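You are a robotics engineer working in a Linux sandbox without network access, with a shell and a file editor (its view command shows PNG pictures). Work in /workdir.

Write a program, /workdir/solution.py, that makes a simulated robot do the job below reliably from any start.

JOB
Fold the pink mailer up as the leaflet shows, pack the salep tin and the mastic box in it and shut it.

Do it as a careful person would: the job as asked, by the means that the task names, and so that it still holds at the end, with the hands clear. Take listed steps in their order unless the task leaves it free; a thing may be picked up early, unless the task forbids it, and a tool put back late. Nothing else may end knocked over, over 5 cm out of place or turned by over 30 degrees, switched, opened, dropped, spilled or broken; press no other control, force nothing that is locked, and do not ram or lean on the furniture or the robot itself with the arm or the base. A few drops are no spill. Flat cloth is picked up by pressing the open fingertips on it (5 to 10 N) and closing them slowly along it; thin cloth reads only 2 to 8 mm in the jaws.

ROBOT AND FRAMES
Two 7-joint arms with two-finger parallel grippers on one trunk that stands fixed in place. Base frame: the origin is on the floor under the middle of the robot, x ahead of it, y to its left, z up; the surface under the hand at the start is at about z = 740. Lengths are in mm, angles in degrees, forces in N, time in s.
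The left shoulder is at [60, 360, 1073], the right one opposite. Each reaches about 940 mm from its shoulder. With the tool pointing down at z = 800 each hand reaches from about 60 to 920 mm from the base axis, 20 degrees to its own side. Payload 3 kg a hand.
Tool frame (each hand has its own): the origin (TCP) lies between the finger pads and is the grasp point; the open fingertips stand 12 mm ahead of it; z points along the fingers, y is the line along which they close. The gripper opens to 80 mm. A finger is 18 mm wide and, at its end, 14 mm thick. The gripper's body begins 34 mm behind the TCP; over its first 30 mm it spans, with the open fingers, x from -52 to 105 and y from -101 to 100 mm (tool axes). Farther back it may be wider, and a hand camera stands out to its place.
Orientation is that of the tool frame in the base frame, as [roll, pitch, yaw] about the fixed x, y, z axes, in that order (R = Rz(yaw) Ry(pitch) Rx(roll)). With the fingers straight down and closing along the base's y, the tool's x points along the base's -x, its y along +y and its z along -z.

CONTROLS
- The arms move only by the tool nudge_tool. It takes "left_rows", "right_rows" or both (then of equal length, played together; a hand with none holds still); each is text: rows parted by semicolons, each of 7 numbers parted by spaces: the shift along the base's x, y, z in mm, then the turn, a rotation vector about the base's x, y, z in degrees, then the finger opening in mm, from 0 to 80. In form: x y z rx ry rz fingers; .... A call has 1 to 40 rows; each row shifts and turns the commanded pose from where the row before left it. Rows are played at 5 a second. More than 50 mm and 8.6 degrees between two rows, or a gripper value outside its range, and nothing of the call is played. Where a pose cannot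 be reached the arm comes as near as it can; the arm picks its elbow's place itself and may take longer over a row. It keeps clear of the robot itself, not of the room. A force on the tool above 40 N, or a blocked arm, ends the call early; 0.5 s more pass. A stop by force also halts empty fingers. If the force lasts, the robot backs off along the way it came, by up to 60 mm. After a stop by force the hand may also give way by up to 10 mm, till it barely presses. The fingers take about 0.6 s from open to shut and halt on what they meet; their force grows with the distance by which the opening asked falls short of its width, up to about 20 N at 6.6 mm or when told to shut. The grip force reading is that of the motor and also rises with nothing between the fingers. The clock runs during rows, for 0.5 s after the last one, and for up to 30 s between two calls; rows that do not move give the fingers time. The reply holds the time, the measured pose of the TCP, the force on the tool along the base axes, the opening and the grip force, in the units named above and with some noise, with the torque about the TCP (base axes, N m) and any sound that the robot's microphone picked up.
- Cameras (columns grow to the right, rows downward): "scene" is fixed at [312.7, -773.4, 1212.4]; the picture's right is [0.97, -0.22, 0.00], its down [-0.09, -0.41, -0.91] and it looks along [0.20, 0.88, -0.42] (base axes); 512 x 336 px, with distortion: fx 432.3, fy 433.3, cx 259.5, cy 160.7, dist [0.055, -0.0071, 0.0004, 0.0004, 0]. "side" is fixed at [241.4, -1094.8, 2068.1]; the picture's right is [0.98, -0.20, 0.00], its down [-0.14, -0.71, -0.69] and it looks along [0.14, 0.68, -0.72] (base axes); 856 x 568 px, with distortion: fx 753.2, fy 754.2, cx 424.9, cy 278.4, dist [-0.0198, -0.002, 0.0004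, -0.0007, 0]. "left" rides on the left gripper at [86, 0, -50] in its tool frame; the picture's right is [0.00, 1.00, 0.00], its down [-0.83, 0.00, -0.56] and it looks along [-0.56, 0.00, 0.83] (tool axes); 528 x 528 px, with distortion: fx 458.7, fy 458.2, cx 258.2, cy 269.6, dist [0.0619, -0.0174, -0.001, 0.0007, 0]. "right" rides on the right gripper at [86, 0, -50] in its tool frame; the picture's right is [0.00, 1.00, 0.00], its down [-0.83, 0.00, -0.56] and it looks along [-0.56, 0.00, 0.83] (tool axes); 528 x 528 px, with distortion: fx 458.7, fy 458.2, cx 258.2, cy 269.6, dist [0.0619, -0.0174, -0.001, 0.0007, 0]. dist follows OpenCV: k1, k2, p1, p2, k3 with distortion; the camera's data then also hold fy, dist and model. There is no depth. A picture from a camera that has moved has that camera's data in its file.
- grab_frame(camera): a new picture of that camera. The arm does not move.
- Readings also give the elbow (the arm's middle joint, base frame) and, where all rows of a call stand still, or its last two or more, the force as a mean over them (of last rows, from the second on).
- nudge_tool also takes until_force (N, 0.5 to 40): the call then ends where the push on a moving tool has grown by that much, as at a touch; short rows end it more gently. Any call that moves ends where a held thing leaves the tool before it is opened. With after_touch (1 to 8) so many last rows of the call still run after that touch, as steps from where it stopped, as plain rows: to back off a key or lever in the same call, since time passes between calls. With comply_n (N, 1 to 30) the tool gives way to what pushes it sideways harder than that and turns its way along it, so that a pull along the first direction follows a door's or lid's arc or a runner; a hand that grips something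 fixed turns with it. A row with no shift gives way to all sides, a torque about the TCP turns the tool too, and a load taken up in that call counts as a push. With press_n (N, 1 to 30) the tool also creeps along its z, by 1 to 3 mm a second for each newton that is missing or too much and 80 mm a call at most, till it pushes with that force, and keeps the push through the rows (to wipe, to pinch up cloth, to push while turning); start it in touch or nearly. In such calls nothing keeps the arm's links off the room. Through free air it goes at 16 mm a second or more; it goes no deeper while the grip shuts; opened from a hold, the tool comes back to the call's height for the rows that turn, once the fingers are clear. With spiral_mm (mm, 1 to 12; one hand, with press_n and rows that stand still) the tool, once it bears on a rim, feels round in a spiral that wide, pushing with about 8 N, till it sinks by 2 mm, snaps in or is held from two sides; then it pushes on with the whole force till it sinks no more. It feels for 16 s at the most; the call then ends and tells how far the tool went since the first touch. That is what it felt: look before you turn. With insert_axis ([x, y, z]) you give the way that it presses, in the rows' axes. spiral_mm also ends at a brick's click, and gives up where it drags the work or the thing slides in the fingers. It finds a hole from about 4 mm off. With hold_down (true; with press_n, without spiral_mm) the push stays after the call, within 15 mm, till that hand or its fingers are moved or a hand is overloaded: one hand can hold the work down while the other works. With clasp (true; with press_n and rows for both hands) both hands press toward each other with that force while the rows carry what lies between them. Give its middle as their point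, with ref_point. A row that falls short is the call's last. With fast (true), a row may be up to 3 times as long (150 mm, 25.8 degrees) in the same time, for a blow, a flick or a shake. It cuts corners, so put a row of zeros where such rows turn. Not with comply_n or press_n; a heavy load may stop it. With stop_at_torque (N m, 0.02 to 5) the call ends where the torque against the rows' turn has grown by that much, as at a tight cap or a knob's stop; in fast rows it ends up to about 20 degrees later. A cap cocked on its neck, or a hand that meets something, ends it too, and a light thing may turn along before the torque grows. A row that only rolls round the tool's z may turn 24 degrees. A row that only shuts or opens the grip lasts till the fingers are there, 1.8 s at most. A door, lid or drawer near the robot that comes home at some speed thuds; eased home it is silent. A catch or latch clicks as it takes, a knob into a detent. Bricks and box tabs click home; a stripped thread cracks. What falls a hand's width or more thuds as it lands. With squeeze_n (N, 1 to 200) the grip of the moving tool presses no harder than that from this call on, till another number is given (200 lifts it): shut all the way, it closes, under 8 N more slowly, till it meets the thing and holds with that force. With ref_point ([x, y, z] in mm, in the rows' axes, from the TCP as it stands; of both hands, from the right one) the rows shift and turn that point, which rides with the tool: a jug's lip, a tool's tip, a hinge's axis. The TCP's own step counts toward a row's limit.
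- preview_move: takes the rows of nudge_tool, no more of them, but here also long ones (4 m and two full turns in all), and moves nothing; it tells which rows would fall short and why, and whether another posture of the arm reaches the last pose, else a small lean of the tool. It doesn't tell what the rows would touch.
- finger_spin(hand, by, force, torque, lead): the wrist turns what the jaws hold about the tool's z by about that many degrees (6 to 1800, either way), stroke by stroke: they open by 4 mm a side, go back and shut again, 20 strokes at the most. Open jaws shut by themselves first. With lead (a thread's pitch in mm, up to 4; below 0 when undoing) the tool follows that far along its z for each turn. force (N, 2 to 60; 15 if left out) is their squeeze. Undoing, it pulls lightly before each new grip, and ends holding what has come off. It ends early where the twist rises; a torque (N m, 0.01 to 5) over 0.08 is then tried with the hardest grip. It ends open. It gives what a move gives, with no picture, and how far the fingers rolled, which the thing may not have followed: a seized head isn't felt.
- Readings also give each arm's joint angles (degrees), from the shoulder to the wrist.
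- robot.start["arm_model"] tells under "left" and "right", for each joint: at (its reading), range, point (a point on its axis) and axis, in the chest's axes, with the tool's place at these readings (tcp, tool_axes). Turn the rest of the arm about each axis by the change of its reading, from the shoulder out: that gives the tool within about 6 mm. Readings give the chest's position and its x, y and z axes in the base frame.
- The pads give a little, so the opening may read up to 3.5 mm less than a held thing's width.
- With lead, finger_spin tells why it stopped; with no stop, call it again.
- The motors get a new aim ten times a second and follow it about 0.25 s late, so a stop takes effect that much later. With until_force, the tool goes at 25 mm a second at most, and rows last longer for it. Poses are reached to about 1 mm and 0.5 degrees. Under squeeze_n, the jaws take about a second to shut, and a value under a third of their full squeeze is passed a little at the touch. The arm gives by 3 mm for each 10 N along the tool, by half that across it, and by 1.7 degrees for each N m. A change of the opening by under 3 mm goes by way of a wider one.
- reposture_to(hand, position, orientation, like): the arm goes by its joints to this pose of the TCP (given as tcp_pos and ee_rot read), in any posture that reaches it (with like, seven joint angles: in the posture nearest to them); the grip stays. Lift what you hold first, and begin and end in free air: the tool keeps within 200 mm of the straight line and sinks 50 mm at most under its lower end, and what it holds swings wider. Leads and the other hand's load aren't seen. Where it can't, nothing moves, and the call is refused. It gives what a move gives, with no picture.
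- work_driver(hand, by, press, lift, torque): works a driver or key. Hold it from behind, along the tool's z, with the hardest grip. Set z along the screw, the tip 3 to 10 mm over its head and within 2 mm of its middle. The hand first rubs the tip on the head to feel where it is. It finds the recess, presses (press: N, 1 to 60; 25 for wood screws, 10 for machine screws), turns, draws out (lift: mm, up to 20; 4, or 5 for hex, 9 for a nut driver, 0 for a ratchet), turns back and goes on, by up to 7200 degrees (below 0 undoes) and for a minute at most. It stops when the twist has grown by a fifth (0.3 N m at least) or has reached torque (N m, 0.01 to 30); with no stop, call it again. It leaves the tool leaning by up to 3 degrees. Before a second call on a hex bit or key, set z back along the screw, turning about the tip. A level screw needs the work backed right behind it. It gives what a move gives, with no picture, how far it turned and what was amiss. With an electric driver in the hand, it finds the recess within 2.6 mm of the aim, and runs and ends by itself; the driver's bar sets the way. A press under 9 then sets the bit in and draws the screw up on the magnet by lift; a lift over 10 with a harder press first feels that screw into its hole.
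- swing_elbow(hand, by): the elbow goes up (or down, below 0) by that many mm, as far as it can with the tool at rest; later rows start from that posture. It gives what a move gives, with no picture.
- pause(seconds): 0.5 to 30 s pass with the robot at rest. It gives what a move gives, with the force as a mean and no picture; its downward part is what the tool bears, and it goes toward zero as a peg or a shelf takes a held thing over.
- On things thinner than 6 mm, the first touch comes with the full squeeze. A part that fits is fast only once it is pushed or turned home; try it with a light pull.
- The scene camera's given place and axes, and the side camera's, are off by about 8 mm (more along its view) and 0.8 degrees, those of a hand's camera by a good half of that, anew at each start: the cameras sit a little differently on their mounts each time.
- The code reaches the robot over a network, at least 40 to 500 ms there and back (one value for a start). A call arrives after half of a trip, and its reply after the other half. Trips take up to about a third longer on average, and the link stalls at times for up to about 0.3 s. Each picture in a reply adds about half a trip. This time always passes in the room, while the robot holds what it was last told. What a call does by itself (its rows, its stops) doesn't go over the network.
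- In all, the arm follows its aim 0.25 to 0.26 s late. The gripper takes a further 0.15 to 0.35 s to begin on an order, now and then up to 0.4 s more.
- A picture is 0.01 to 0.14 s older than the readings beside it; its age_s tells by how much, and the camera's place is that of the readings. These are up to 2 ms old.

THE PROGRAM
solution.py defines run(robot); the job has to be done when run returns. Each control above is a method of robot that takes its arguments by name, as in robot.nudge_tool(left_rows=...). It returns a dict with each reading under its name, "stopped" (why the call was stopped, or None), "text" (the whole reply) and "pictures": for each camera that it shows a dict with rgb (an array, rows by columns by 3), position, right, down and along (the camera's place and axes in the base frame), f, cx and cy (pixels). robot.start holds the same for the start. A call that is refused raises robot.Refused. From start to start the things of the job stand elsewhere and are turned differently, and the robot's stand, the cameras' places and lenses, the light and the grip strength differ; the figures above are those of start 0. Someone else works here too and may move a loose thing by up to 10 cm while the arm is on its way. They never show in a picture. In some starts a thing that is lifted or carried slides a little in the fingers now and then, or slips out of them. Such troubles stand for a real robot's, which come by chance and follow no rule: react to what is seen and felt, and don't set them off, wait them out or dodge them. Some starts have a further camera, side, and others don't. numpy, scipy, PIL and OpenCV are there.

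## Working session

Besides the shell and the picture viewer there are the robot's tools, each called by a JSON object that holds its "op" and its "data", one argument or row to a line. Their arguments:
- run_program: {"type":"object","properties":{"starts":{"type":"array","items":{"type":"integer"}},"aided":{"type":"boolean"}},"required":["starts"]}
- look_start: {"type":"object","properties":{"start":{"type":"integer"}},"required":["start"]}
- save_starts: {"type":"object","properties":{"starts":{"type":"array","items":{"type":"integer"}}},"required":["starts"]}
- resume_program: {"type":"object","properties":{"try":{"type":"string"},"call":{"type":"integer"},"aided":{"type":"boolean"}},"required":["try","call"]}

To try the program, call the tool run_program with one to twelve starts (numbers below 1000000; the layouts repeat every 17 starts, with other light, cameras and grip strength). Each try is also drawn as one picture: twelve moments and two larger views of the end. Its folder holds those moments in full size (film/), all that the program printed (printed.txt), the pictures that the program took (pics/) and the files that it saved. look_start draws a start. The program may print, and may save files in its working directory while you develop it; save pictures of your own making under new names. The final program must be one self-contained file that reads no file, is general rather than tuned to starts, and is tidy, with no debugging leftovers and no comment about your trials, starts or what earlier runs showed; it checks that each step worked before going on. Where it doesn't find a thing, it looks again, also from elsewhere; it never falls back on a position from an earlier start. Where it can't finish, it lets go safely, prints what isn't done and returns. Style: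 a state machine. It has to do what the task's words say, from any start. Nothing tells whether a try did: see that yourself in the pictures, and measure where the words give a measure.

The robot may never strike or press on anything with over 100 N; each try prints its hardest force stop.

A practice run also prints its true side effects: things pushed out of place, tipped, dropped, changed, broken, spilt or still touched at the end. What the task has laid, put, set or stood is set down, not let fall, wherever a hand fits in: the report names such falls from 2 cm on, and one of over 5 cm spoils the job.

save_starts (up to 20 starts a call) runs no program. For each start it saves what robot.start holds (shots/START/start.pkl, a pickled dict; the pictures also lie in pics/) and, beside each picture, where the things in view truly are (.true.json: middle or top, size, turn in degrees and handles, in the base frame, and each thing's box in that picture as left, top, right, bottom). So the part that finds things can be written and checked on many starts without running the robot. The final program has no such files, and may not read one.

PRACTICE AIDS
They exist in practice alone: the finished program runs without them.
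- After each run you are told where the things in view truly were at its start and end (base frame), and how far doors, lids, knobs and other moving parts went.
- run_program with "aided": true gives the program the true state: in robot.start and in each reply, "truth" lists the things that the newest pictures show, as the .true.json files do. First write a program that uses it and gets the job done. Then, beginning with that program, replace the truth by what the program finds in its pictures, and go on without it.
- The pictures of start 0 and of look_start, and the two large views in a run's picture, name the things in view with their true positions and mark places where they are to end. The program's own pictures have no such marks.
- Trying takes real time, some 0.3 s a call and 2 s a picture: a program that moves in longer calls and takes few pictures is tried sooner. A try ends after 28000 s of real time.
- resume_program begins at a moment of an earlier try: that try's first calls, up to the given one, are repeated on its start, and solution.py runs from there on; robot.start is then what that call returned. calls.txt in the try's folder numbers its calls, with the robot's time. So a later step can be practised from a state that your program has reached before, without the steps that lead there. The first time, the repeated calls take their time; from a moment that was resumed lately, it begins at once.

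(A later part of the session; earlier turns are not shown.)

{"op": "run_program", "data": {
  "starts": [16,12],
  "aided": true
}}

```text
start 16: the program ran to its end; ended at 92 s after 41 calls; force stops 0; side effects: none; picture: runs/024_start16/film.png
truly, at the start (base frame, mm): pink mailer middle [585.0, 81.0, 741.0], turned -91.0 degrees; salep tin middle [654.0, 350.0, 748.0], turned 132.0 degrees; pink mailer inside top [589.0, 81.0, 743.0], turned -91.0 degrees; mastic box middle [658.0, -283.0, 748.0], turned -135.0 degrees; pink mailer left inner wall middle [589.0, 262.0, 741.0], turned to 0.0 degrees (shut 90.0, open 0.0); pink mailer right inner wall middle [580.0, -101.0, 741.0], turned to 0.0 degrees (shut 90.0, open 0.0); pink mailer left wall top middle [588.0, 231.0, 741.0], turned to 0.0 degrees (shut 90.0, open 0.0); pink mailer right wall top middle [581.0, -69.0, 741.0], turned to 0.0 degrees (shut 90.0, open 0.0); pink mailer right front ear middle [498.0, -27.0, 741.0], turned to -0.0 degrees (shut 90.0, open 0.0); pink mailer left outer wall middle [587.0, 198.0, 741.0], turned to -0.0 degrees (shut 90.0, open 0.0); pink mailer right outer wall middle [582.0, -37.0, 741.0], turned to -0.0 degrees (shut 90.0, open 0.0); pink mailer left front ear middle [503.0, 193.0, 741.0], turned to -0.0 degrees (shut 90.0, open 0.0); pink mailer left back ear middle [671.0, 189.0, 741.0], turned to 0.0 degrees (shut 90.0, open 0.0); pink mailer right back ear middle [666.0, -31.0, 741.0], turned to 0.0 degrees (shut 90.0, open 0.0); pink mailer left lid wing middle [757.0, 175.0, 741.0], turned to 0.0 degrees (shut 90.0, open 0.0); pink mailer front wall middle [499.0, 83.0, 741.0], turned to 0.0 degrees (shut 90.0, open 0.0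)
truly, at the end (base frame, mm): pink mailer middle [553.0, 126.0, 742.0], turned -101.0 degrees; salep tin middle [657.0, 354.0, 748.0], turned 130.0 degrees; pink mailer inside top [557.0, 125.0, 743.0], turned -101.0 degrees; mastic box middle [658.0, -283.0, 748.0], turned -135.0 degrees; pink mailer right inner wall middle [519.0, -53.0, 743.0], turned to 0.4 degrees (shut 90.0, open 0.0); pink mailer left inner wall middle [587.0, 304.0, 743.0], turned to 0.4 degrees (shut 90.0, open 0.0); pink mailer right wall top middle [525.0, -21.0, 742.0], turned to 0.2 degrees (shut 90.0, open 0.0); pink mailer left wall top middle [581.0, 273.0, 742.0], turned to 0.2 degrees (shut 90.0, open 0.0); pink mailer right outer wall middle [531.0, 10.0, 742.0], turned to 0.4 degrees (shut 90.0, open 0.0); pink mailer left outer wall middle [575.0, 241.0, 742.0], turned to 0.4 degrees (shut 90.0, open 0.0); pink mailer right back ear middle [615.0, 2.0, 742.0], turned to 1.0 degrees (shut 90.0, open 0.0); pink mailer left back ear middle [656.0, 218.0, 742.0], turned to 0.3 degrees (shut 90.0, open 0.0); pink mailer right front ear middle [450.0, 34.0, 743.0], turned to 2.3 degrees (shut 90.0, open 0.0); pink mailer left front ear middle [491.0, 250.0, 743.0], turned to 2.5 degrees (shut 90.0, open 0.0); pink mailer right lid wing middle [702.0, 0.0, 752.0], turned to 28.4 degrees (shut 90.0, open 0.0); pink mailer left lid wing middle [735.0, 174.0, 763.0], turned to 78.8 degrees (shut 90.0, open 0.0)
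truly, parts that move: pink mailer left inner wall turns from 90 (shut) to 0 (open) degrees: 0 at the start, 0 to 8.1 on the way, 0.4 at the end; pink mailer right inner wall turns from 90 (shut) to 0 (open) degrees: 0 at the start, 0 to 8.3 on the way, 0.4 at the end; pink mailer left wall top turns from 90 (shut) to 0 (open) degrees: 0 at the start, 0 to 9 on the way, 0.2 at the end; pink mailer right wall top turns from 90 (shut) to 0 (open) degrees: 0 at the start, 0 to 9.2 on the way, 0.2 at the end; pink mailer right front ear turns from 90 (shut) to 0 (open) degrees: -0 at the start, -0 to 2.4 on the way, 2.3 at the end; pink mailer left outer wall turns from 90 (shut) to 0 (open) degrees: -0 at the start, -0 to 13.4 on the way, 0.4 at the end; pink mailer right outer wall turns from 90 (shut) to 0 (open) degrees: -0 at the start, -0.1 to 13.6 on the way, 0.4 at the end; pink mailer left front ear turns from 90 (shut) to 0 (open) degrees: -0 at the start, -0 to 2.5 on the way, 2.5 at the end
65 L[-154.3 -81.3 17.7] f[0.1 0.4 -0.7] g0 R[154.2 -79.8 15.4] f[-0.6 -0.8 -0.5] g0 | rfe=1 rbe=1 | m [560, 122, 742] y-101 t0 
#27 clasp_up:194 t=67 L[-154.3 -81.2 14.6] f[-0.6 0.4 0.0] g0 R[154.4 -79.5 12.5] f[2.0 -0.3 3.3] g0 | rfe=1 rbe=1 | m [560, 122, 742] y-101 t0 
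#28 clasp_up:195 t=68 L[-154.4 -81.2 14.7] f[-0.4 -0.2 -0.1] g0 R[154.4 -79.5 12.5] f[1.0 0.3 1.9] g0 | rfe=1 rbe=1 | m [560, 122, 742] y-101 t0 
#29 clasp_up:197 clasp 9 t=70 L[-146.2 -79.9 15.2] f[-5.8 -0.3 -0.5] g0 R[145.5 -80.6 12.4] f[11.9 -2.3 6.9] g0 | rfe=1 rbe=1 | m [560, 122, 741] y-101 t0 
#30 clasp_up:198 t=72 L[-137.0 -80.8 48.4] f[0.2 -0.6 0.6] g0 R[141.1 -79.5 45.6] f[0.5 -0.3 0.1] g0 | lfe=2 rfe=2 rbe=1 | m [560, 124, 742] y-101 t0 
#31 clasp_up:199 t=74 L[-172.3 -80.0 48.2] f[1.0 0.6 0.1] g0 R[175.6 -80.0 44.9] f[-0.1 -0.5 0.7] g0 | lfe=2 rfe=2 rbe=1 | m [560, 124, 742] y-101 t0 
#32 run:224 t=75 L[-173.5 -80.6 138.4] f[-1.1 -0.0 -1.4] g0 R[173.3 -78.4 136.0] f[0.3 0.6 0.3] g0 | lfe=2 rfe=2 rbe=1 | m [560, 124, 742] y-101 t0 
#33 both:186 t=77 L[-224.1 -2.0 123.8] f[-0.6 -1.0 0.4] g0 R[224.9 1.0 122.7] f[0.6 0.0 -0.5] g0 | lfe=2 rfe=2 rbe=1 lw=79 rw=28 | m [560, 124, 742] y-101 t0 
#34 both:186 t=78 L[-222.7 -2.1 36.5] f[0.0 0.3 0.1] g0 R[222.5 -1.4 37.0] f[0.8 -0.6 -0.6] g0 | lfe=2 rfe=2 rbe=1 lw=79 rw=28 | m [560, 124, 742] y-101 t0 
#35 both:186 t=80 L[-224.7 0.7 15.5] f[-0.2 0.4 0.0] g0 R[222.5 -0.4 16.3] f[-0.4 -0.4 0.6] g0 | lfe=2 rfe=2 rbe=1 lw=79 rw=28 | m [560, 124, 742] y-101 t0 
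#36 clasp_up:194 t=82 L[-224.5 0.6 12.6] f[-0.8 -2.2 4.2] g0 R[222.9 -0.7 12.6] f[-0.0 0.1 -0.8] g0 | lfe=2 rfe=2 rbe=1 lw=79 rw=28 | m [560, 124, 742] y-101 t0 
#37 clasp_up:195 t=83 L[-224.5 0.6 12.6] f[0.2 -1.3 3.3] g0 R[223.0 -0.7 13.9] f[0.2 0.1 -0.4] g0 | lfe=2 rfe=2 rbe=1 lw=79 rw=28 | m [560, 124, 742] y-101 t0 
#38 clasp_up:197 clasp 7 t=86 L[-217.0 1.3 12.5] f[-8.2 -2.0 2.4] g0 R[218.1 -0.3 13.1] f[6.0 -0.3 1.2] g0 | lfe=2 rfe=2 rbe=1 lw=79 rw=28 | m [560, 126, 742] y-101 t0 
#39 clasp_up:198 t=88 L[-207.1 6.0 88.5] f[-1.3 0.4 -0.9] g0 R[207.5 4.9 90.4] f[2.1 -0.1 0.7] g0 | lfe=2 rfe=2 rbe=1 lo=13 lt=9 li=8 ro=14 rt=9 ri=8 lw=79 rw=28 | m [555, 126, 771] y-101 t6 
#40 clasp_up:199 t=90 L[-241.6 7.6 87.6] f[0.9 0.3 0.5] g0 R[241.1 4.8 90.1] f[-0.0 0.1 -0.3] g0 | lfe=2 rfe=2 rbe=1 lw=79 rw=28 | m [553, 126, 742] y-101 t0 
#41 run:226 t=92 L[-243.2 7.2 180.0] f[-0.8 -0.6 -0.1] g0 R[240.5 6.3 179.7] f[-0.7 -1.0 0.6] g0 | lfe=2 rfe=2 rbe=1 lw=79 rw=28 | m [553, 126, 742] y-101 t0

start 12: the program ran to its end; ended at 82 s after 41 calls; force stops 0; side effects: none; picture: runs/024_start12/film.png
truly, at the start (base frame, mm): pink mailer middle [462.0, -149.0, 741.0], turned -94.0 degrees; salep tin middle [428.0, 313.0, 748.0], turned -166.0 degrees; pink mailer inside top [466.0, -149.0, 743.0], turned -94.0 degrees; mastic box middle [364.0, -468.0, 748.0], turned -57.0 degrees; pink mailer right wall top middle [452.0, -298.0, 741.0], turned to 0.0 degrees (shut 90.0, open 0.0); pink mailer right inner wall middle [450.0, -330.0, 741.0], turned to 0.0 degrees (shut 90.0, open 0.0); pink mailer right outer wall middle [454.0, -266.0, 741.0], turned to -0.0 degrees (shut 90.0, open 0.0); pink mailer right front ear middle [371.0, -253.0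, 741.0], turned to -0.0 degrees (shut 90.0, open 0.0); pink mailer right back ear middle [539.0, -264.0, 741.0], turned to 0.0 degrees (shut 90.0, open 0.0); pink mailer front wall middle [377.0, -143.0, 741.0], turned to 0.0 degrees (shut 90.0, open 0.0); pink mailer back wall middle [548.0, -154.0, 741.0], turned to -0.0 degrees (shut 90.0, open 0.0); pink mailer right lid wing middle [626.0, -258.0, 741.0], turned to 0.0 degrees (shut 90.0, open 0.0); pink mailer lid middle [631.0, -160.0, 741.0], turned to -0.0 degrees (shut 90.0, open 0.0); pink mailer left lid wing middle [639.0, -62.0, 741.0], turned to 0.0 degrees (shut 90.0, open 0.0); pink mailer left front ear middle [386.0, -33.0, 741.0], turned to -0.0 degrees (shut 90.0, open 0.0); pink mailer left back ear middle [554.0, -45.0, 741.0], turned to 0.0 degrees (shut 90.0, open 0.0)
truly, at the end (base frame, mm): pink mailer middle [415.0, -71.0, 742.0], turned -59.0 degrees; salep tin middle [428.0, 313.0, 748.0], turned -166.0 degrees; pink mailer inside top [418.0, -69.0, 743.0], turned -59.0 degrees; mastic box middle [364.0, -468.0, 748.0], turned -57.0 degrees; pink mailer right inner wall middle [509.0, -226.0, 742.0], turned to 0.2 degrees (shut 90.0, open 0.0); pink mailer left inner wall middle [320.0, 84.0, 742.0], turned to -0.0 degrees (shut 90.0, open 0.0); pink mailer right wall top middle [492.0, -199.0, 742.0], turned to 0.1 degrees (shut 90.0, open 0.0); pink mailer left wall top middle [337.0, 57.0, 742.0], turned to -0.1 degrees (shut 90.0, open 0.0); pink mailer right outer wall middle [475.0, -171.0, 742.0], turned to -0.0 degrees (shut 90.0, open 0.0); pink mailer left outer wall middle [354.0, 30.0, 742.0], turned to 0.1 degrees (shut 90.0, open 0.0); pink mailer right front ear middle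 [399.0, -208.0, 744.0], turned to 5.6 degrees (shut 90.0, open 0.0); pink mailer left front ear middle [286.0, -21.0, 744.0], turned to 5.8 degrees (shut 90.0, open 0.0); pink mailer right back ear middle [543.0, -121.0, 742.0], turned to 0.1 degrees (shut 90.0, open 0.0); pink mailer left back ear middle [430.0, 67.0, 742.0], turned to 0.1 degrees (shut 90.0, open 0.0); pink mailer right lid wing middle [608.0, -62.0, 756.0], turned to 43.6 degrees (shut 90.0, open 0.0); pink mailer left lid wing middle [511.0, 99.0, 753.0], turned to 32.4 degrees (shut 90.0, open 0.0)
truly, parts that move: pink mailer right wall top turns from 90 (shut) to 0 (open) degrees: 0 at the start, 0 to 0.1 on the way, 0.1 at the end; pink mailer right inner wall turns from 90 (shut) to 0 (open) degrees: 0 at the start, 0 to 0.2 on the way, 0.2 at the end; pink mailer right outer wall turns from 90 (shut) to 0 (open) degrees: -0 at the start, -0 to 0.4 on the way, -0 at the end; pink mailer right front ear turns from 90 (shut) to 0 (open) degrees: -0 at the start, -0 to 5.6 on the way, 5.6 at the end; pink mailer right back ear turns from 90 (shut) to 0 (open) degrees: 0 at the start, 0 to 0.1 on the way, 0.1 at the end; pink mailer front wall turns from 90 (shut) to 0 (open) degrees: 0 at the start, 0 to 0 on the way, 0 at the end; pink mailer back wall turns from 90 (shut) to 0 (open) degrees: -0 at the start, -0 to 0.1 on the way, 0 at the end; pink mailer right lid wing turns from 90 (shut) to 0 (open) degrees: 0 at the start, 0 to 91.2 on the way, 43.6 at the end
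 m [416, -73, 742] y-59 t0 
#25 both:186 t=58 L[-153.3 -77.6 37.1] f[0.1 -0.6 0.2] g0 R[150.8 -79.3 39.7] f[0.0 -0.4 0.4] g0 |  | m [416, -73, 742] y-59 t0 
#26 both:186 t=60 L[-153.6 -78.5 17.5] f[0.2 0.8 0.1] g0 R[150.7 -78.5 17.5] f[0.1 0.4 0.1] g0 |  | m [416, -73, 742] y-59 t0 
#27 clasp_up:194 t=61 L[-153.6 -79.0 14.4] f[-0.6 0.2 0.5] g0 R[150.5 -78.6 14.1] f[-0.2 0.4 0.0] g0 |  | m [416, -73, 742] y-59 t0 
#28 clasp_up:195 t=62 L[-153.5 -78.9 14.5] f[0.1 0.6 0.9] g0 R[150.5 -78.6 14.2] f[0.1 0.3 0.4] g0 |  | m [416, -73, 742] y-59 t0 
#29 clasp_up:197 clasp 13 t=64 L[-145.7 -79.6 13.3] f[-13.4 0.5 4.1] g0 R[145.6 -78.3 14.8] f[12.2 -0.3 0.2] g0 | rfe=1 | m [416, -72, 742] y-59 t0 
#30 clasp_up:198 t=66 L[-138.1 -79.9 48.1] f[0.7 -1.0 -0.5] g0 R[136.9 -79.0 48.3] f[0.3 -0.8 0.0] g0 | lfe=6 rfe=6 | m [416, -72, 742] y-59 t0 
#31 clasp_up:199 t=67 L[-173.0 -80.5 47.8] f[0.3 1.0 -0.4] g0 R[172.9 -79.2 47.4] f[0.2 -1.5 -0.6] g0 | lfe=6 rfe=6 | m [416, -72, 742] y-59 t0 
#32 run:224 t=68 L[-173.7 -77.7 137.5] f[0.2 0.3 0.2] g0 R[172.5 -79.8 136.8] f[0.8 -0.8 -0.9] g0 | lfe=6 rfe=6 | m [416, -72, 742] y-59 t0 
#33 both:186 t=70 L[-222.9 0.7 121.8] f[0.1 -0.4 -0.6] g0 R[225.1 -0.9 123.5] f[0.3 1.0 0.8] g0 | lfe=6 rfe=6 lw=32 rw=44 | m [416, -72, 742] y-59 t0 
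#34 both:186 t=71 L[-223.4 1.3 37.2] f[0.4 0.5 -0.2] g0 R[222.7 -0.2 35.9] f[0.2 0.3 0.6] g0 | lfe=6 rfe=6 lw=32 rw=44 | m [416, -72, 742] y-59 t0 
#35 both:186 t=72 L[-224.7 0.2 17.4] f[0.3 0.5 0.1] g0 R[222.9 0.9 15.5] f[-1.3 0.1 1.0] g0 | lfe=6 rfe=6 lw=32 rw=44 | m [416, -72, 742] y-59 t0 
#36 clasp_up:194 t=74 L[-224.6 0.0 14.5] f[-0.3 0.2 -0.2] g0 R[223.0 1.0 12.7] f[0.3 -0.8 0.1] g0 | lfe=6 rfe=6 lw=32 rw=44 | m [416, -72, 742] y-59 t0 
#37 clasp_up:195 t=75 L[-224.7 0.1 14.5] f[-0.6 -0.7 0.0] g0 R[222.1 -0.2 12.5] f[0.1 1.3 0.6] g0 | lfe=6 rfe=6 lw=32 rw=44 | m [416, -72, 742] y-59 t0 
#38 clasp_up:197 clasp 11 t=77 L[-217.1 0.6 13.8] f[-11.2 0.1 0.6] g0 R[217.9 0.3 13.4] f[11.4 -0.6 0.6] g0 | lfe=6 rfe=6 lw=32 rw=44 | m [415, -71, 741] y-59 t0 
#39 clasp_up:198 t=79 L[-194.2 1.3 91.6] f[-0.3 0.9 0.2] g0 R[195.3 1.5 89.9] f[0.5 0.2 -0.4] g0 | lfe=6 rfe=6 lw=32 rw=44 | m [415, -71, 742] y-59 t0 
#40 clasp_up:199 t=81 L[-230.0 0.1 92.0] f[-0.0 -0.4 -1.0] g0 R[230.6 0.3 89.7] f[-0.2 1.0 0.0] g0 | lfe=6 rfe=6 lw=32 rw=44 | m [415, -71, 742] y-59 t0 
#41 run:226 t=82 L[-231.3 -0.0 179.8] f[0.4 0.9 -1.0] g0 R[232.1 0.8 178.5] f[0.5 -0.7 -0.4] g0 | lfe=6 rfe=6 lw=32 rw=44 | m [415, -71, 742] y-59 t0
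```

```bash
cd /workdir && for d in $(ls -d runs/* | tail -2); do echo $d; cut -c1-250 $d/printed.txt; done
```

```text
runs/024_start12
#1 both:186 t=3 L[-140.3 181.7 122.5] f[0.1 -0.2 0.6] g0 R[141.3 182.2 122.0] f[0.4 0.6 0.0] g0 |  | m [462, -149, 741] y-94 t0 
#2 both:186 t=4 L[-141.4 181.6 37.0] f[-0.3 0.2 0.5] g0 R[142.5 181.1 36.7] f[0.4 -0.7 0.4] g0 |  | m [462, -149, 741] y-94 t0 
#3 both:186 t=6 L[-141.8 182.6 16.7] f[0.9 -0.5 0.1] g0 R[141.6 182.0 16.8] f[0.6 -0.3 0.5] g0 |  | m [462, -149, 741] y-94 t0 
#4 clasp_up:194 t=8 L[-141.9 182.6 13.2] f[0.2 0.0 0.1] g0 R[142.1 182.0 12.5] f[-0.4 0.1 -0.8] g0 |  | m [462, -149, 741] y-94 t0 
#5 clasp_up:195 t=8 L[-141.9 182.7 13.3] f[0.1 -0.3 0.1] g0 R[142.1 182.0 12.5] f[0.2 0.2 0.2] g0 |  | m [462, -149, 741] y-94 t0 
#6 clasp_up:197 clasp 22 t=10 L[-134.3 181.8 13.3] f[-22.5 -1.5 5.4] g0 R[134.2 182.0 12.7] f[21.3 0.7 2.8] g0 |  | m [464, -147, 741] y-95 t0 
#7 clasp_up:198 t=12 L[-121.3 182.4 46.5] f[-6.9 0.6 3.3] g0 R[123.5 181.8 45.1] f[6.5 1.6 2.7] g0 | lw=43 rw=41 | m [463, -148, 741] y-94 t0 
#8 clasp_up:199 t=14 L[-153.5 182.1 45.1] f[-1.1 -0.5 0.2] g0 R[155.4 180.1 45.1] f[0.5 -0.5 -0.3] g0 | lw=16 rw=16 | m [463, -148, 742] y-94 t0 
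#9 both:186 t=15 L[-143.9 182.6 14.7] f[0.6 -0.7 -0.4] g0 R[144.4 183.8 14.3] f[-0.0 0.4 -0.1] g0 | lw=16 rw=16 | m [463, -148, 742] y-94 t0 
#10 both:186 t=18 L[-114.5 181.9 42.3] f[-4.1 -0.4 3.4] g0 R[115.7 183.7 42.1] f[2.6 -0.3 2.2] g0 | lw=55 rw=55 | m [463, -148, 742] y-94 t0 
#11 both:186 to 70 t=19 L[-107.1 182.7 40.4] f[-0.4 -0.4 -0.2] g0 R[87.7 185.7 39.7] f[1.6 0.3 0.2] g0 | lw=66 rw=91 | m [460, -158, 742] y-94 t0 
#12 both:186 t=20 L[-141.4 183.5 39.9] f[-0.2 -0.3 0.3] g0 R[132.8 185.0 40.4] f[-0.8 0.1 -0.4] g0 | lw=33 rw=44 | m [461, -152, 741] y-94 t0 
#13 both:186 to 90 t=22 L[-51.3 198.1 39.2] f[-0.7 0.1 -0.1] g0 R[122.7 181.4 39.4] f[0.2 0.1 -0.5] g0 | lw=33 rw=45 | m [452, -136, 742] y-88 t0 
#14 both:186 t=24 L[-100.9 202.7 39.5] f[-0.9 -1.0 1.3] g0 R[172.6 175.8 39.1] f[-0.2 -0.5 0.2] g0 | lw=33 rw=44 | m [452, -136, 742] y-88 t0 
#15 both:186 to 110 t=27 L[-28.9 196.0 40.3] f[-1.0 1.0 0.8] g0 R[124.5 177.3 40.5] f[-0.1 0.0 1.0] g0 | lw=32 rw=44 | m [442, -116, 742] y-80 t0 
#16 both:186 t=29 L[-90.3 203.8 39.2] f[0.0 0.7 -0.1] g0 R[184.6 168.6 39.2] f[0.8 -0.0 0.4] g0 | lw=32 rw=44 | m [442, -116, 742] y-80 t0 
#17 both:186 to 130 t=33 L[-6.8 193.5 39.3] f[0.2 0.7 -0.8] g0 R[124.6 173.0 39.0] f[0.1 -0.3 0.1] g0 | lw=32 rw=44 | m [430, -93, 742] y-69 t0 
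#18 both:186 t=35 L[-77.7 207.1 39.1] f[0.6 0.8 -0.1] g0 R[195.6 158.8 39.5] f[0.8 -0.7 0.9] g0 | lw=32 rw=44 | m [430, -93, 742] y-69 t0 
#19 both:186 to 130 t=43 L[-6.7 192.2 39.6] f[-0.4 -0.0 0.2] g0 R[123.7 170.4 39.8] f[0.1 -0.4 -0.5] g0 | lw=32 rw=44 | m [416, -73, 742] y-59 t0 
#20 both:186 t=46 L[-6.7 192.2 39.6] f[0.3 -0.2 -0.4] g0 R[123.7 170.4 39.8] f[0.1 0.2 -0.7] g0 | lw=32 rw=44 | m [416, -73, 742] y-59 t0 
#21 both:186 t=48 L[-77.6 206.1 40.1] f[-0.1 0.6 0.1] g0 R[192.4 157.4 39.6] f[0.6 -0.0 0.0] g0 | lw=32 rw=44 | m [416, -73, 742] y-59 t0 
#22 overfold:214 t=54 L[-77.3 205.6 39.9] f[-0.5 0.5 0.2] g0 R[192.4 157.4 39.6] f[0.2 -1.0 0.1] g0 | lw=32 rw=44 | m [416, -73, 742] y-59 t0 
#23 run:222 t=55 L[-77.3 206.0 130.0] f[0.4 0.8 0.6] g0 R[194.3 154.3 128.3] f[-1.1 -1.1 -0.1] g0 | lw=32 rw=44 | m [416, -73, 742] y-59 t0 
#24 both:186 t=57 L[-152.8 -82.7 121.0] f[0.4 0.8 -0.4] g0 R[155.0 -79.7 120.8] f[0.8 0.7 1.0] g0 |  | m [416, -73, 742] y-59 t0 
#25 both:186 t=58 L[-153.3 -77.6 37.1] f[0.1 -0.6 0.2] g0 R[150.8 -79.3 39.7] f[0.0 -0.4 0.4] g0 |  | m [416, -73, 742] y-59 t0 
#26 both:186 t=60 L[-153.6 -78.5 17.5] f[0.2 0.8 0.1] g0 R[150.7 -78.5 17.5] f[0.1 0.4 0.1] g0 |  | m [416, -73, 742] y-59 t0 
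#27 clasp_up:194 t=61 L[-153.6 -79.0 14.4] f[-0.6 0.2 0.5] g0 R[150.5 -78.6 14.1] f[-0.2 0.4 0.0] g0 |  | m [416, -73, 742] y-59 t0 
#28 clasp_up:195 t=62 L[-153.5 -78.9 14.5] f[0.1 0.6 0.9] g0 R[150.5 -78.6 14.2] f[0.1 0.3 0.4] g0 |  | m [416, -73, 742] y-59 t0 
#29 clasp_up:197 clasp 13 t=64 L[-145.7 -79.6 13.3] f[-13.4 0.5 4.1] g0 R[145.6 -78.3 14.8] f[12.2 -0.3 0.2] g0 | rfe=1 | m [416, -72, 742] y-59 t0 
#30 clasp_up:198 t=66 L[-138.1 -79.9 48.1] f[0.7 -1.0 -0.5] g0 R[136.9 -79.0 48.3] f[0.3 -0.8 0.0] g0 | lfe=6 rfe=6 | m [416, -72, 742] y-59 t0 
#31 clasp_up:199 t=67 L[-173.0 -80.5 47.8] f[0.3 1.0 -0.4] g0 R[172.9 -79.2 47.4] f[0.2 -1.5 -0.6] g0 | lfe=6 rfe=6 | m [416, -72, 742] y-59 t0 
#32 run:224 t=68 L[-173.7 -77.7 137.5] f[0.2 0.3 0.2] g0 R[172.5 -79.8 136.8] f[0.8 -0.8 -0.9] g0 | lfe=6 rfe=6 | m [416, -72, 742] y-59 t0 
#33 both:186 t=70 L[-222.9 0.7 121.8] f[0.1 -0.4 -0.6] g0 R[225.1 -0.9 123.5] f[0.3 1.0 0.8] g0 | lfe=6 rfe=6 lw=32 rw=44 | m [416, -72, 742] y-59 t0 
#34 both:186 t=71 L[-223.4 1.3 37.2] f[0.4 0.5 -0.2] g0 R[222.7 -0.2 35.9] f[0.2 0.3 0.6] g0 | lfe=6 rfe=6 lw=32 rw=44 | m [416, -72, 742] y-59 t0 
#35 both:186 t=72 L[-224.7 0.2 17.4] f[0.3 0.5 0.1] g0 R[222.9 0.9 15.5] f[-1.3 0.1 1.0] g0 | lfe=6 rfe=6 lw=32 rw=44 | m [416, -72, 742] y-59 t0 
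#36 clasp_up:194 t=74 L[-224.6 0.0 14.5] f[-0.3 0.2 -0.2] g0 R[223.0 1.0 12.7] f[0.3 -0.8 0.1] g0 | lfe=6 rfe=6 lw=32 rw=44 | m [416, -72, 742] y-59 t0 
#37 clasp_up:195 t=75 L[-224.7 0.1 14.5] f[-0.6 -0.7 0.0] g0 R[222.1 -0.2 12.5] f[0.1 1.3 0.6] g0 | lfe=6 rfe=6 lw=32 rw=44 | m [416, -72, 742] y-59 t0 
#38 clasp_up:197 clasp 11 t=77 L[-217.1 0.6 13.8] f[-11.2 0.1 0.6] g0 R[217.9 0.3 13.4] f[11.4 -0.6 0.6] g0 | lfe=6 rfe=6 lw=32 rw=44 | m [415, -71, 741] y-59 t0 
#39 clasp_up:198 t=79 L[-194.2 1.3 91.6] f[-0.3 0.9 0.2] g0 R[195.3 1.5 89.9] f[0.5 0.2 -0.4] g0 | lfe=6 rfe=6 lw=32 rw=44 | m [415, -71, 742] y-59 t0 
#40 clasp_up:199 t=81 L[-230.0 0.1 92.0] f[-0.0 -0.4 -1.0] g0 R[230.6 0.3 89.7] f[-0.2 1.0 0.0] g0 | lfe=6 rfe=6 lw=32 rw=44 | m [415, -71, 742] y-59 t0 
#41 run:226 t=82 L[-231.3 -0.0 179.8] f[0.4 0.9 -1.0] g0 R[232.1 0.8 178.5] f[0.5 -0.7 -0.4] g0 | lfe=6 rfe=6 lw=32 rw=44 | m [415, -71, 742] y-59 t0 
runs/024_start16
#1 both:186 t=3 L[-140.7 183.8 121.7] f[1.1 0.4 0.3] g0 R[142.9 184.8 124.2] f[-0.2 -0.9 0.1] g0 |  | m [585, 81, 741] y-91 t0 
#2 both:186 t=5 L[-142.3 181.9 35.4] f[0.3 0.4 -0.5] g0 R[138.5 182.0 36.3] f[0.2 -0.1 0.0] g0 |  | m [585, 81, 741] y-91 t0 
#3 both:186 t=7 L[-142.3 182.1 17.1] f[0.1 -0.2 0.0] g0 R[140.3 180.7 15.5] f[-0.1 -0.4 -0.3] g0 |  | m [585, 81, 741] y-91 t0 
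#4 clasp_up:194 t=9 L[-142.3 182.1 13.3] f[0.1 0.4 0.2] g0 R[140.3 180.6 12.4] f[0.2 -0.5 1.7] g0 |  | m [585, 81, 741] y-91 t0 
#5 clasp_up:195 t=10 L[-142.3 182.1 13.4] f[0.1 0.6 0.2] g0 R[140.3 180.6 12.4] f[1.0 -0.9 3.6] g0 |  | m [585, 81, 741] y-91 t0 
#6 clasp_up:197 clasp 15 t=12 L[-133.9 181.9 12.8] f[-14.8 -0.2 1.8] g0 R[134.7 181.0 12.5] f[15.5 -2.1 4.7] g0 |  | m [586, 82, 741] y-91 t0 
#7 clasp_up:198 t=14 L[-123.4 180.1 44.3] f[0.2 -0.1 -0.5] g0 R[122.3 181.8 42.5] f[-0.2 0.3 0.7] g0 | lw=12 rw=10 | m [585, 83, 742] y-92 t0 
#8 clasp_up:199 t=16 L[-159.3 180.1 44.5] f[-0.1 -0.4 0.0] g0 R[157.9 182.5 43.3] f[-0.0 1.2 -0.6] g0 | lw=12 rw=10 | m [585, 83, 742] y-92 t0 
#9 both:186 t=18 L[-145.1 182.9 14.4] f[-0.4 0.1 -0.1] g0 R[145.4 180.3 14.8] f[-0.2 -0.2 0.0] g0 | lw=12 rw=10 | m [585, 83, 742] y-92 t0 
#10 both:186 t=20 L[-108.6 184.6 45.0] f[-3.6 1.4 3.9] g0 R[115.0 182.9 45.3] f[9.9 0.1 9.4] g0 | lw=65 rw=55 | m [586, 83, 742] y-91 t0 
#11 both:186 to 70 t=22 L[-91.9 185.4 44.6] f[-1.6 3.4 8.0] g0 R[100.3 182.1 42.9] f[1.3 -1.9 5.2] g0 | lw=85 rw=74 | m [585, 85, 742] y-90 t0 
#12 both:186 t=24 L[-134.4 184.6 40.6] f[0.1 -0.5 -0.2] g0 R[138.2 183.3 40.3] f[-0.4 0.6 0.2] g0 | lw=42 rw=36 | m [584, 82, 742] y-90 t0 
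#13 both:186 to 90 t=26 L[-48.5 187.1 41.3] f[-1.1 0.1 0.3] g0 R[126.2 183.7 39.5] f[1.7 -0.4 1.0] g0 | rbe=1 lw=146 rw=33 | m [580, 116, 741] y-89 t0 
#14 both:186 t=28 L[-98.4 189.0 39.8] f[-0.5 0.0 0.4] g0 R[176.2 181.7 40.0] f[0.3 -0.1 2.1] g0 | rbe=1 lw=79 rw=32 | m [580, 116, 741] y-89 t0 
#15 both:186 to 110 t=31 L[-50.5 191.8 40.0] f[-1.0 0.2 0.3] g0 R[126.6 195.1 40.5] f[1.8 1.2 1.7] g0 | rbe=1 lw=145 rw=32 | m [569, 146, 742] y-90 t0 right hand out of reach, approached as far as the arm can: row 11 (row 11: the arm is stretched; sh
#16 both:186 t=33 L[-111.0 189.5 39.9] f[-0.5 0.6 -0.1] g0 R[187.2 195.1 38.6] f[0.2 -0.1 -0.3] g0 | rbe=1 lw=79 rw=31 | m [569, 146, 742] y-90 t0 
#17 both:186 to 130 t=36 L[-89.7 180.2 39.0] f[-0.1 0.6 0.0] g0 R[84.8 197.7 40.3] f[0.8 -0.7 -0.7] g0 | rbe=1 lw=89 rw=31 | m [564, 136, 741] y-94 t0 right hand out of reach, approached as far as the arm can: row 11 (row 11: the arm is stretched; sh
#18 both:186 t=38 L[-163.6 173.6 40.6] f[0.7 -0.0 0.9] g0 R[154.4 203.3 40.0] f[-1.0 -0.6 0.0] g0 | rbe=1 lw=79 rw=30 | m [564, 135, 742] y-95 t0 
#19 both:186 to 130 t=47 L[-97.7 174.4 41.0] f[0.7 0.8 -0.1] g0 R[75.8 200.9 39.7] f[0.8 -0.0 0.2] g0 | rbe=1 lw=81 rw=30 | m [560, 122, 742] y-101 t0 
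#20 both:186 t=50 L[-97.7 174.4 41.0] f[-0.4 -0.8 -0.1] g0 R[75.8 200.9 39.6] f[0.3 -0.3 0.3] g0 | rbe=1 lw=81 rw=30 | m [560, 122, 742] y-101 t0 
#21 both:186 t=52 L[-170.5 166.8 41.8] f[0.4 0.7 -0.2] g0 R[147.4 209.5 38.4] f[0.8 0.1 -0.2] g0 | rbe=1 lw=79 rw=28 | m [560, 122, 742] y-101 t0 
#22 overfold:214 t=58 L[-170.2 166.7 41.6] f[-0.0 0.0 0.1] g0 R[147.3 209.8 38.5] f[-0.3 0.5 0.0] g0 | rbe=1 lw=79 rw=28 | m [560, 122, 742] y-101 t0 
#23 run:222 t=59 L[-171.1 165.3 134.6] f[0.4 0.4 1.0] g0 R[147.3 208.9 133.3] f[0.0 0.4 1.4] g0 | rbe=1 lw=79 rw=28 | m [560, 122, 742] y-101 t0 
#24 both:186 t=62 L[-151.7 -78.7 120.6] f[1.4 0.3 -0.4] g0 R[194.8 -68.4 123.8] f[0.3 -0.6 -0.3] g0 | rfe=1 rbe=1 | m [560, 122, 742] y-101 t0 
#25 both:186 t=63 L[-154.8 -80.9 37.1] f[0.3 0.4 -0.6] g0 R[152.1 -81.1 36.1] f[0.5 -0.1 1.2] g0 | rfe=1 rbe=1 | m [560, 122, 742] y-101 t0 
#26 both:186 t=65 L[-154.3 -81.3 17.7] f[0.1 0.4 -0.7] g0 R[154.2 -79.8 15.4] f[-0.6 -0.8 -0.5] g0 | rfe=1 rbe=1 | m [560, 122, 742] y-101 t0 
#27 clasp_up:194 t=67 L[-154.3 -81.2 14.6] f[-0.6 0.4 0.0] g0 R[154.4 -79.5 12.5] f[2.0 -0.3 3.3] g0 | rfe=1 rbe=1 | m [560, 122, 742] y-101 t0 
#28 clasp_up:195 t=68 L[-154.4 -81.2 14.7] f[-0.4 -0.2 -0.1] g0 R[154.4 -79.5 12.5] f[1.0 0.3 1.9] g0 | rfe=1 rbe=1 | m [560, 122, 742] y-101 t0 
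#29 clasp_up:197 clasp 9 t=70 L[-146.2 -79.9 15.2] f[-5.8 -0.3 -0.5] g0 R[145.5 -80.6 12.4] f[11.9 -2.3 6.9] g0 | rfe=1 rbe=1 | m [560, 122, 741] y-101 t0 
#30 clasp_up:198 t=72 L[-137.0 -80.8 48.4] f[0.2 -0.6 0.6] g0 R[141.1 -79.5 45.6] f[0.5 -0.3 0.1] g0 | lfe=2 rfe=2 rbe=1 | m [560, 124, 742] y-101 t0 
#31 clasp_up:199 t=74 L[-172.3 -80.0 48.2] f[1.0 0.6 0.1] g0 R[175.6 -80.0 44.9] f[-0.1 -0.5 0.7] g0 | lfe=2 rfe=2 rbe=1 | m [560, 124, 742] y-101 t0 
#32 run:224 t=75 L[-173.5 -80.6 138.4] f[-1.1 -0.0 -1.4] g0 R[173.3 -78.4 136.0] f[0.3 0.6 0.3] g0 | lfe=2 rfe=2 rbe=1 | m [560, 124, 742] y-101 t0 
#33 both:186 t=77 L[-224.1 -2.0 123.8] f[-0.6 -1.0 0.4] g0 R[224.9 1.0 122.7] f[0.6 0.0 -0.5] g0 | lfe=2 rfe=2 rbe=1 lw=79 rw=28 | m [560, 124, 742] y-101 t0 
#34 both:186 t=78 L[-222.7 -2.1 36.5] f[0.0 0.3 0.1] g0 R[222.5 -1.4 37.0] f[0.8 -0.6 -0.6] g0 | lfe=2 rfe=2 rbe=1 lw=79 rw=28 | m [560, 124, 742] y-101 t0 
#35 both:186 t=80 L[-224.7 0.7 15.5] f[-0.2 0.4 0.0] g0 R[222.5 -0.4 16.3] f[-0.4 -0.4 0.6] g0 | lfe=2 rfe=2 rbe=1 lw=79 rw=28 | m [560, 124, 742] y-101 t0 
#36 clasp_up:194 t=82 L[-224.5 0.6 12.6] f[-0.8 -2.2 4.2] g0 R[222.9 -0.7 12.6] f[-0.0 0.1 -0.8] g0 | lfe=2 rfe=2 rbe=1 lw=79 rw=28 | m [560, 124, 742] y-101 t0 
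#37 clasp_up:195 t=83 L[-224.5 0.6 12.6] f[0.2 -1.3 3.3] g0 R[223.0 -0.7 13.9] f[0.2 0.1 -0.4] g0 | lfe=2 rfe=2 rbe=1 lw=79 rw=28 | m [560, 124, 742] y-101 t0 
#38 clasp_up:197 clasp 7 t=86 L[-217.0 1.3 12.5] f[-8.2 -2.0 2.4] g0 R[218.1 -0.3 13.1] f[6.0 -0.3 1.2] g0 | lfe=2 rfe=2 rbe=1 lw=79 rw=28 | m [560, 126, 742] y-101 t0 
#39 clasp_up:198 t=88 L[-207.1 6.0 88.5] f[-1.3 0.4 -0.9] g0 R[207.5 4.9 90.4] f[2.1 -0.1 0.7] g0 | lfe=2 rfe=2 rbe=1 lo=13 lt=9 li=8 ro=14 rt=9 ri=8 lw=79 rw=28 | m [555, 126, 771] y-101 t6 
#40 clasp_up:199 t=90 L[-241.6 7.6 87.6] f[0.9 0.3 0.5] g0 R[241.1 4.8 90.1] f[-0.0 0.1 -0.3] g0 | lfe=2 rfe=2 rbe=1 lw=79 rw=28 | m [553, 126, 742] y-101 t0 
#41 run:226 t=92 L[-243.2 7.2 180.0] f[-0.8 -0.6 -0.1] g0 R[240.5 6.3 179.7] f[-0.7 -1.0 0.6] g0 | lfe=2 rfe=2 rbe=1 lw=79 rw=28 | m [553, 126, 742] y-101 t0 
```

```bash
cd /workdir && stat -c '%y %n' solution.py runs/024_start16 runs/024_start12 runs/024_start16/* runs/024_start12/* | cut -c12-19,36- ; nproc; cut -c1-200 runs/014_start2/printed.txt | head -40
```

```text
20:19:05 solution.py
20:24:27 runs/024_start16
20:23:58 runs/024_start12
00:00:00 runs/024_start16/calls.txt
20:24:27 runs/024_start16/film
00:00:00 runs/024_start16/film.png
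20:21:15 runs/024_start16/pics
20:24:11 runs/024_start16/printed.txt
20:21:13 runs/024_start16/solution.py
00:00:00 runs/024_start12/calls.txt
20:23:58 runs/024_start12/film
00:00:00 runs/024_start12/film.png
20:21:14 runs/024_start12/pics
20:23:44 runs/024_start12/printed.txt
20:21:12 runs/024_start12/solution.py
2
#2 hold t=6.0 r p[-24.5 18.3 17.8] e[-0.5 0.3 -4.2] a0.1 f[6.2 4.2 19.2] g69.7 |  | m [636, 33, 741] y173 t0 
#4 wipe t=9.9 l p[27.0 -122.8 12.3] e[1.0 -1.8 -2.7] a0.3 f[0.9 -2.2 2.6] g0.2 |  | m [636, 33, 741] y173 t0 
#5 th20 t=13.0 l p[27.4 -119.9 29.4] e[1.4 -0.5 -2.7] a0.6 f[-0.6 -8.2 -1.4] g0.2 | F=15 | m [636, 32, 741] y173 t0 
#6 th40 t=14.9 l p[26.8 -91.9 39.8] e[0.8 17.3 -9.8] a0.3 f[0.4 -0.3 -0.3] g0.2 |  | m [636, 32, 741] y173 t0 
#7 th60 t=16.8 l p[27.2 -66.2 40.5] e[1.2 27.6 -22.0] a0.4 f[0.1 -0.6 -0.1] g0.2 |  | m [636, 32, 741] y173 t0 
#8 off t=18.0 l p[26.6 -65.6 48.1] e[-0.6 0.5 -0.4] a0.2 f[-0.0 1.0 0.7] g0.2 |  | m [636, 32, 741] y173 t0 
```

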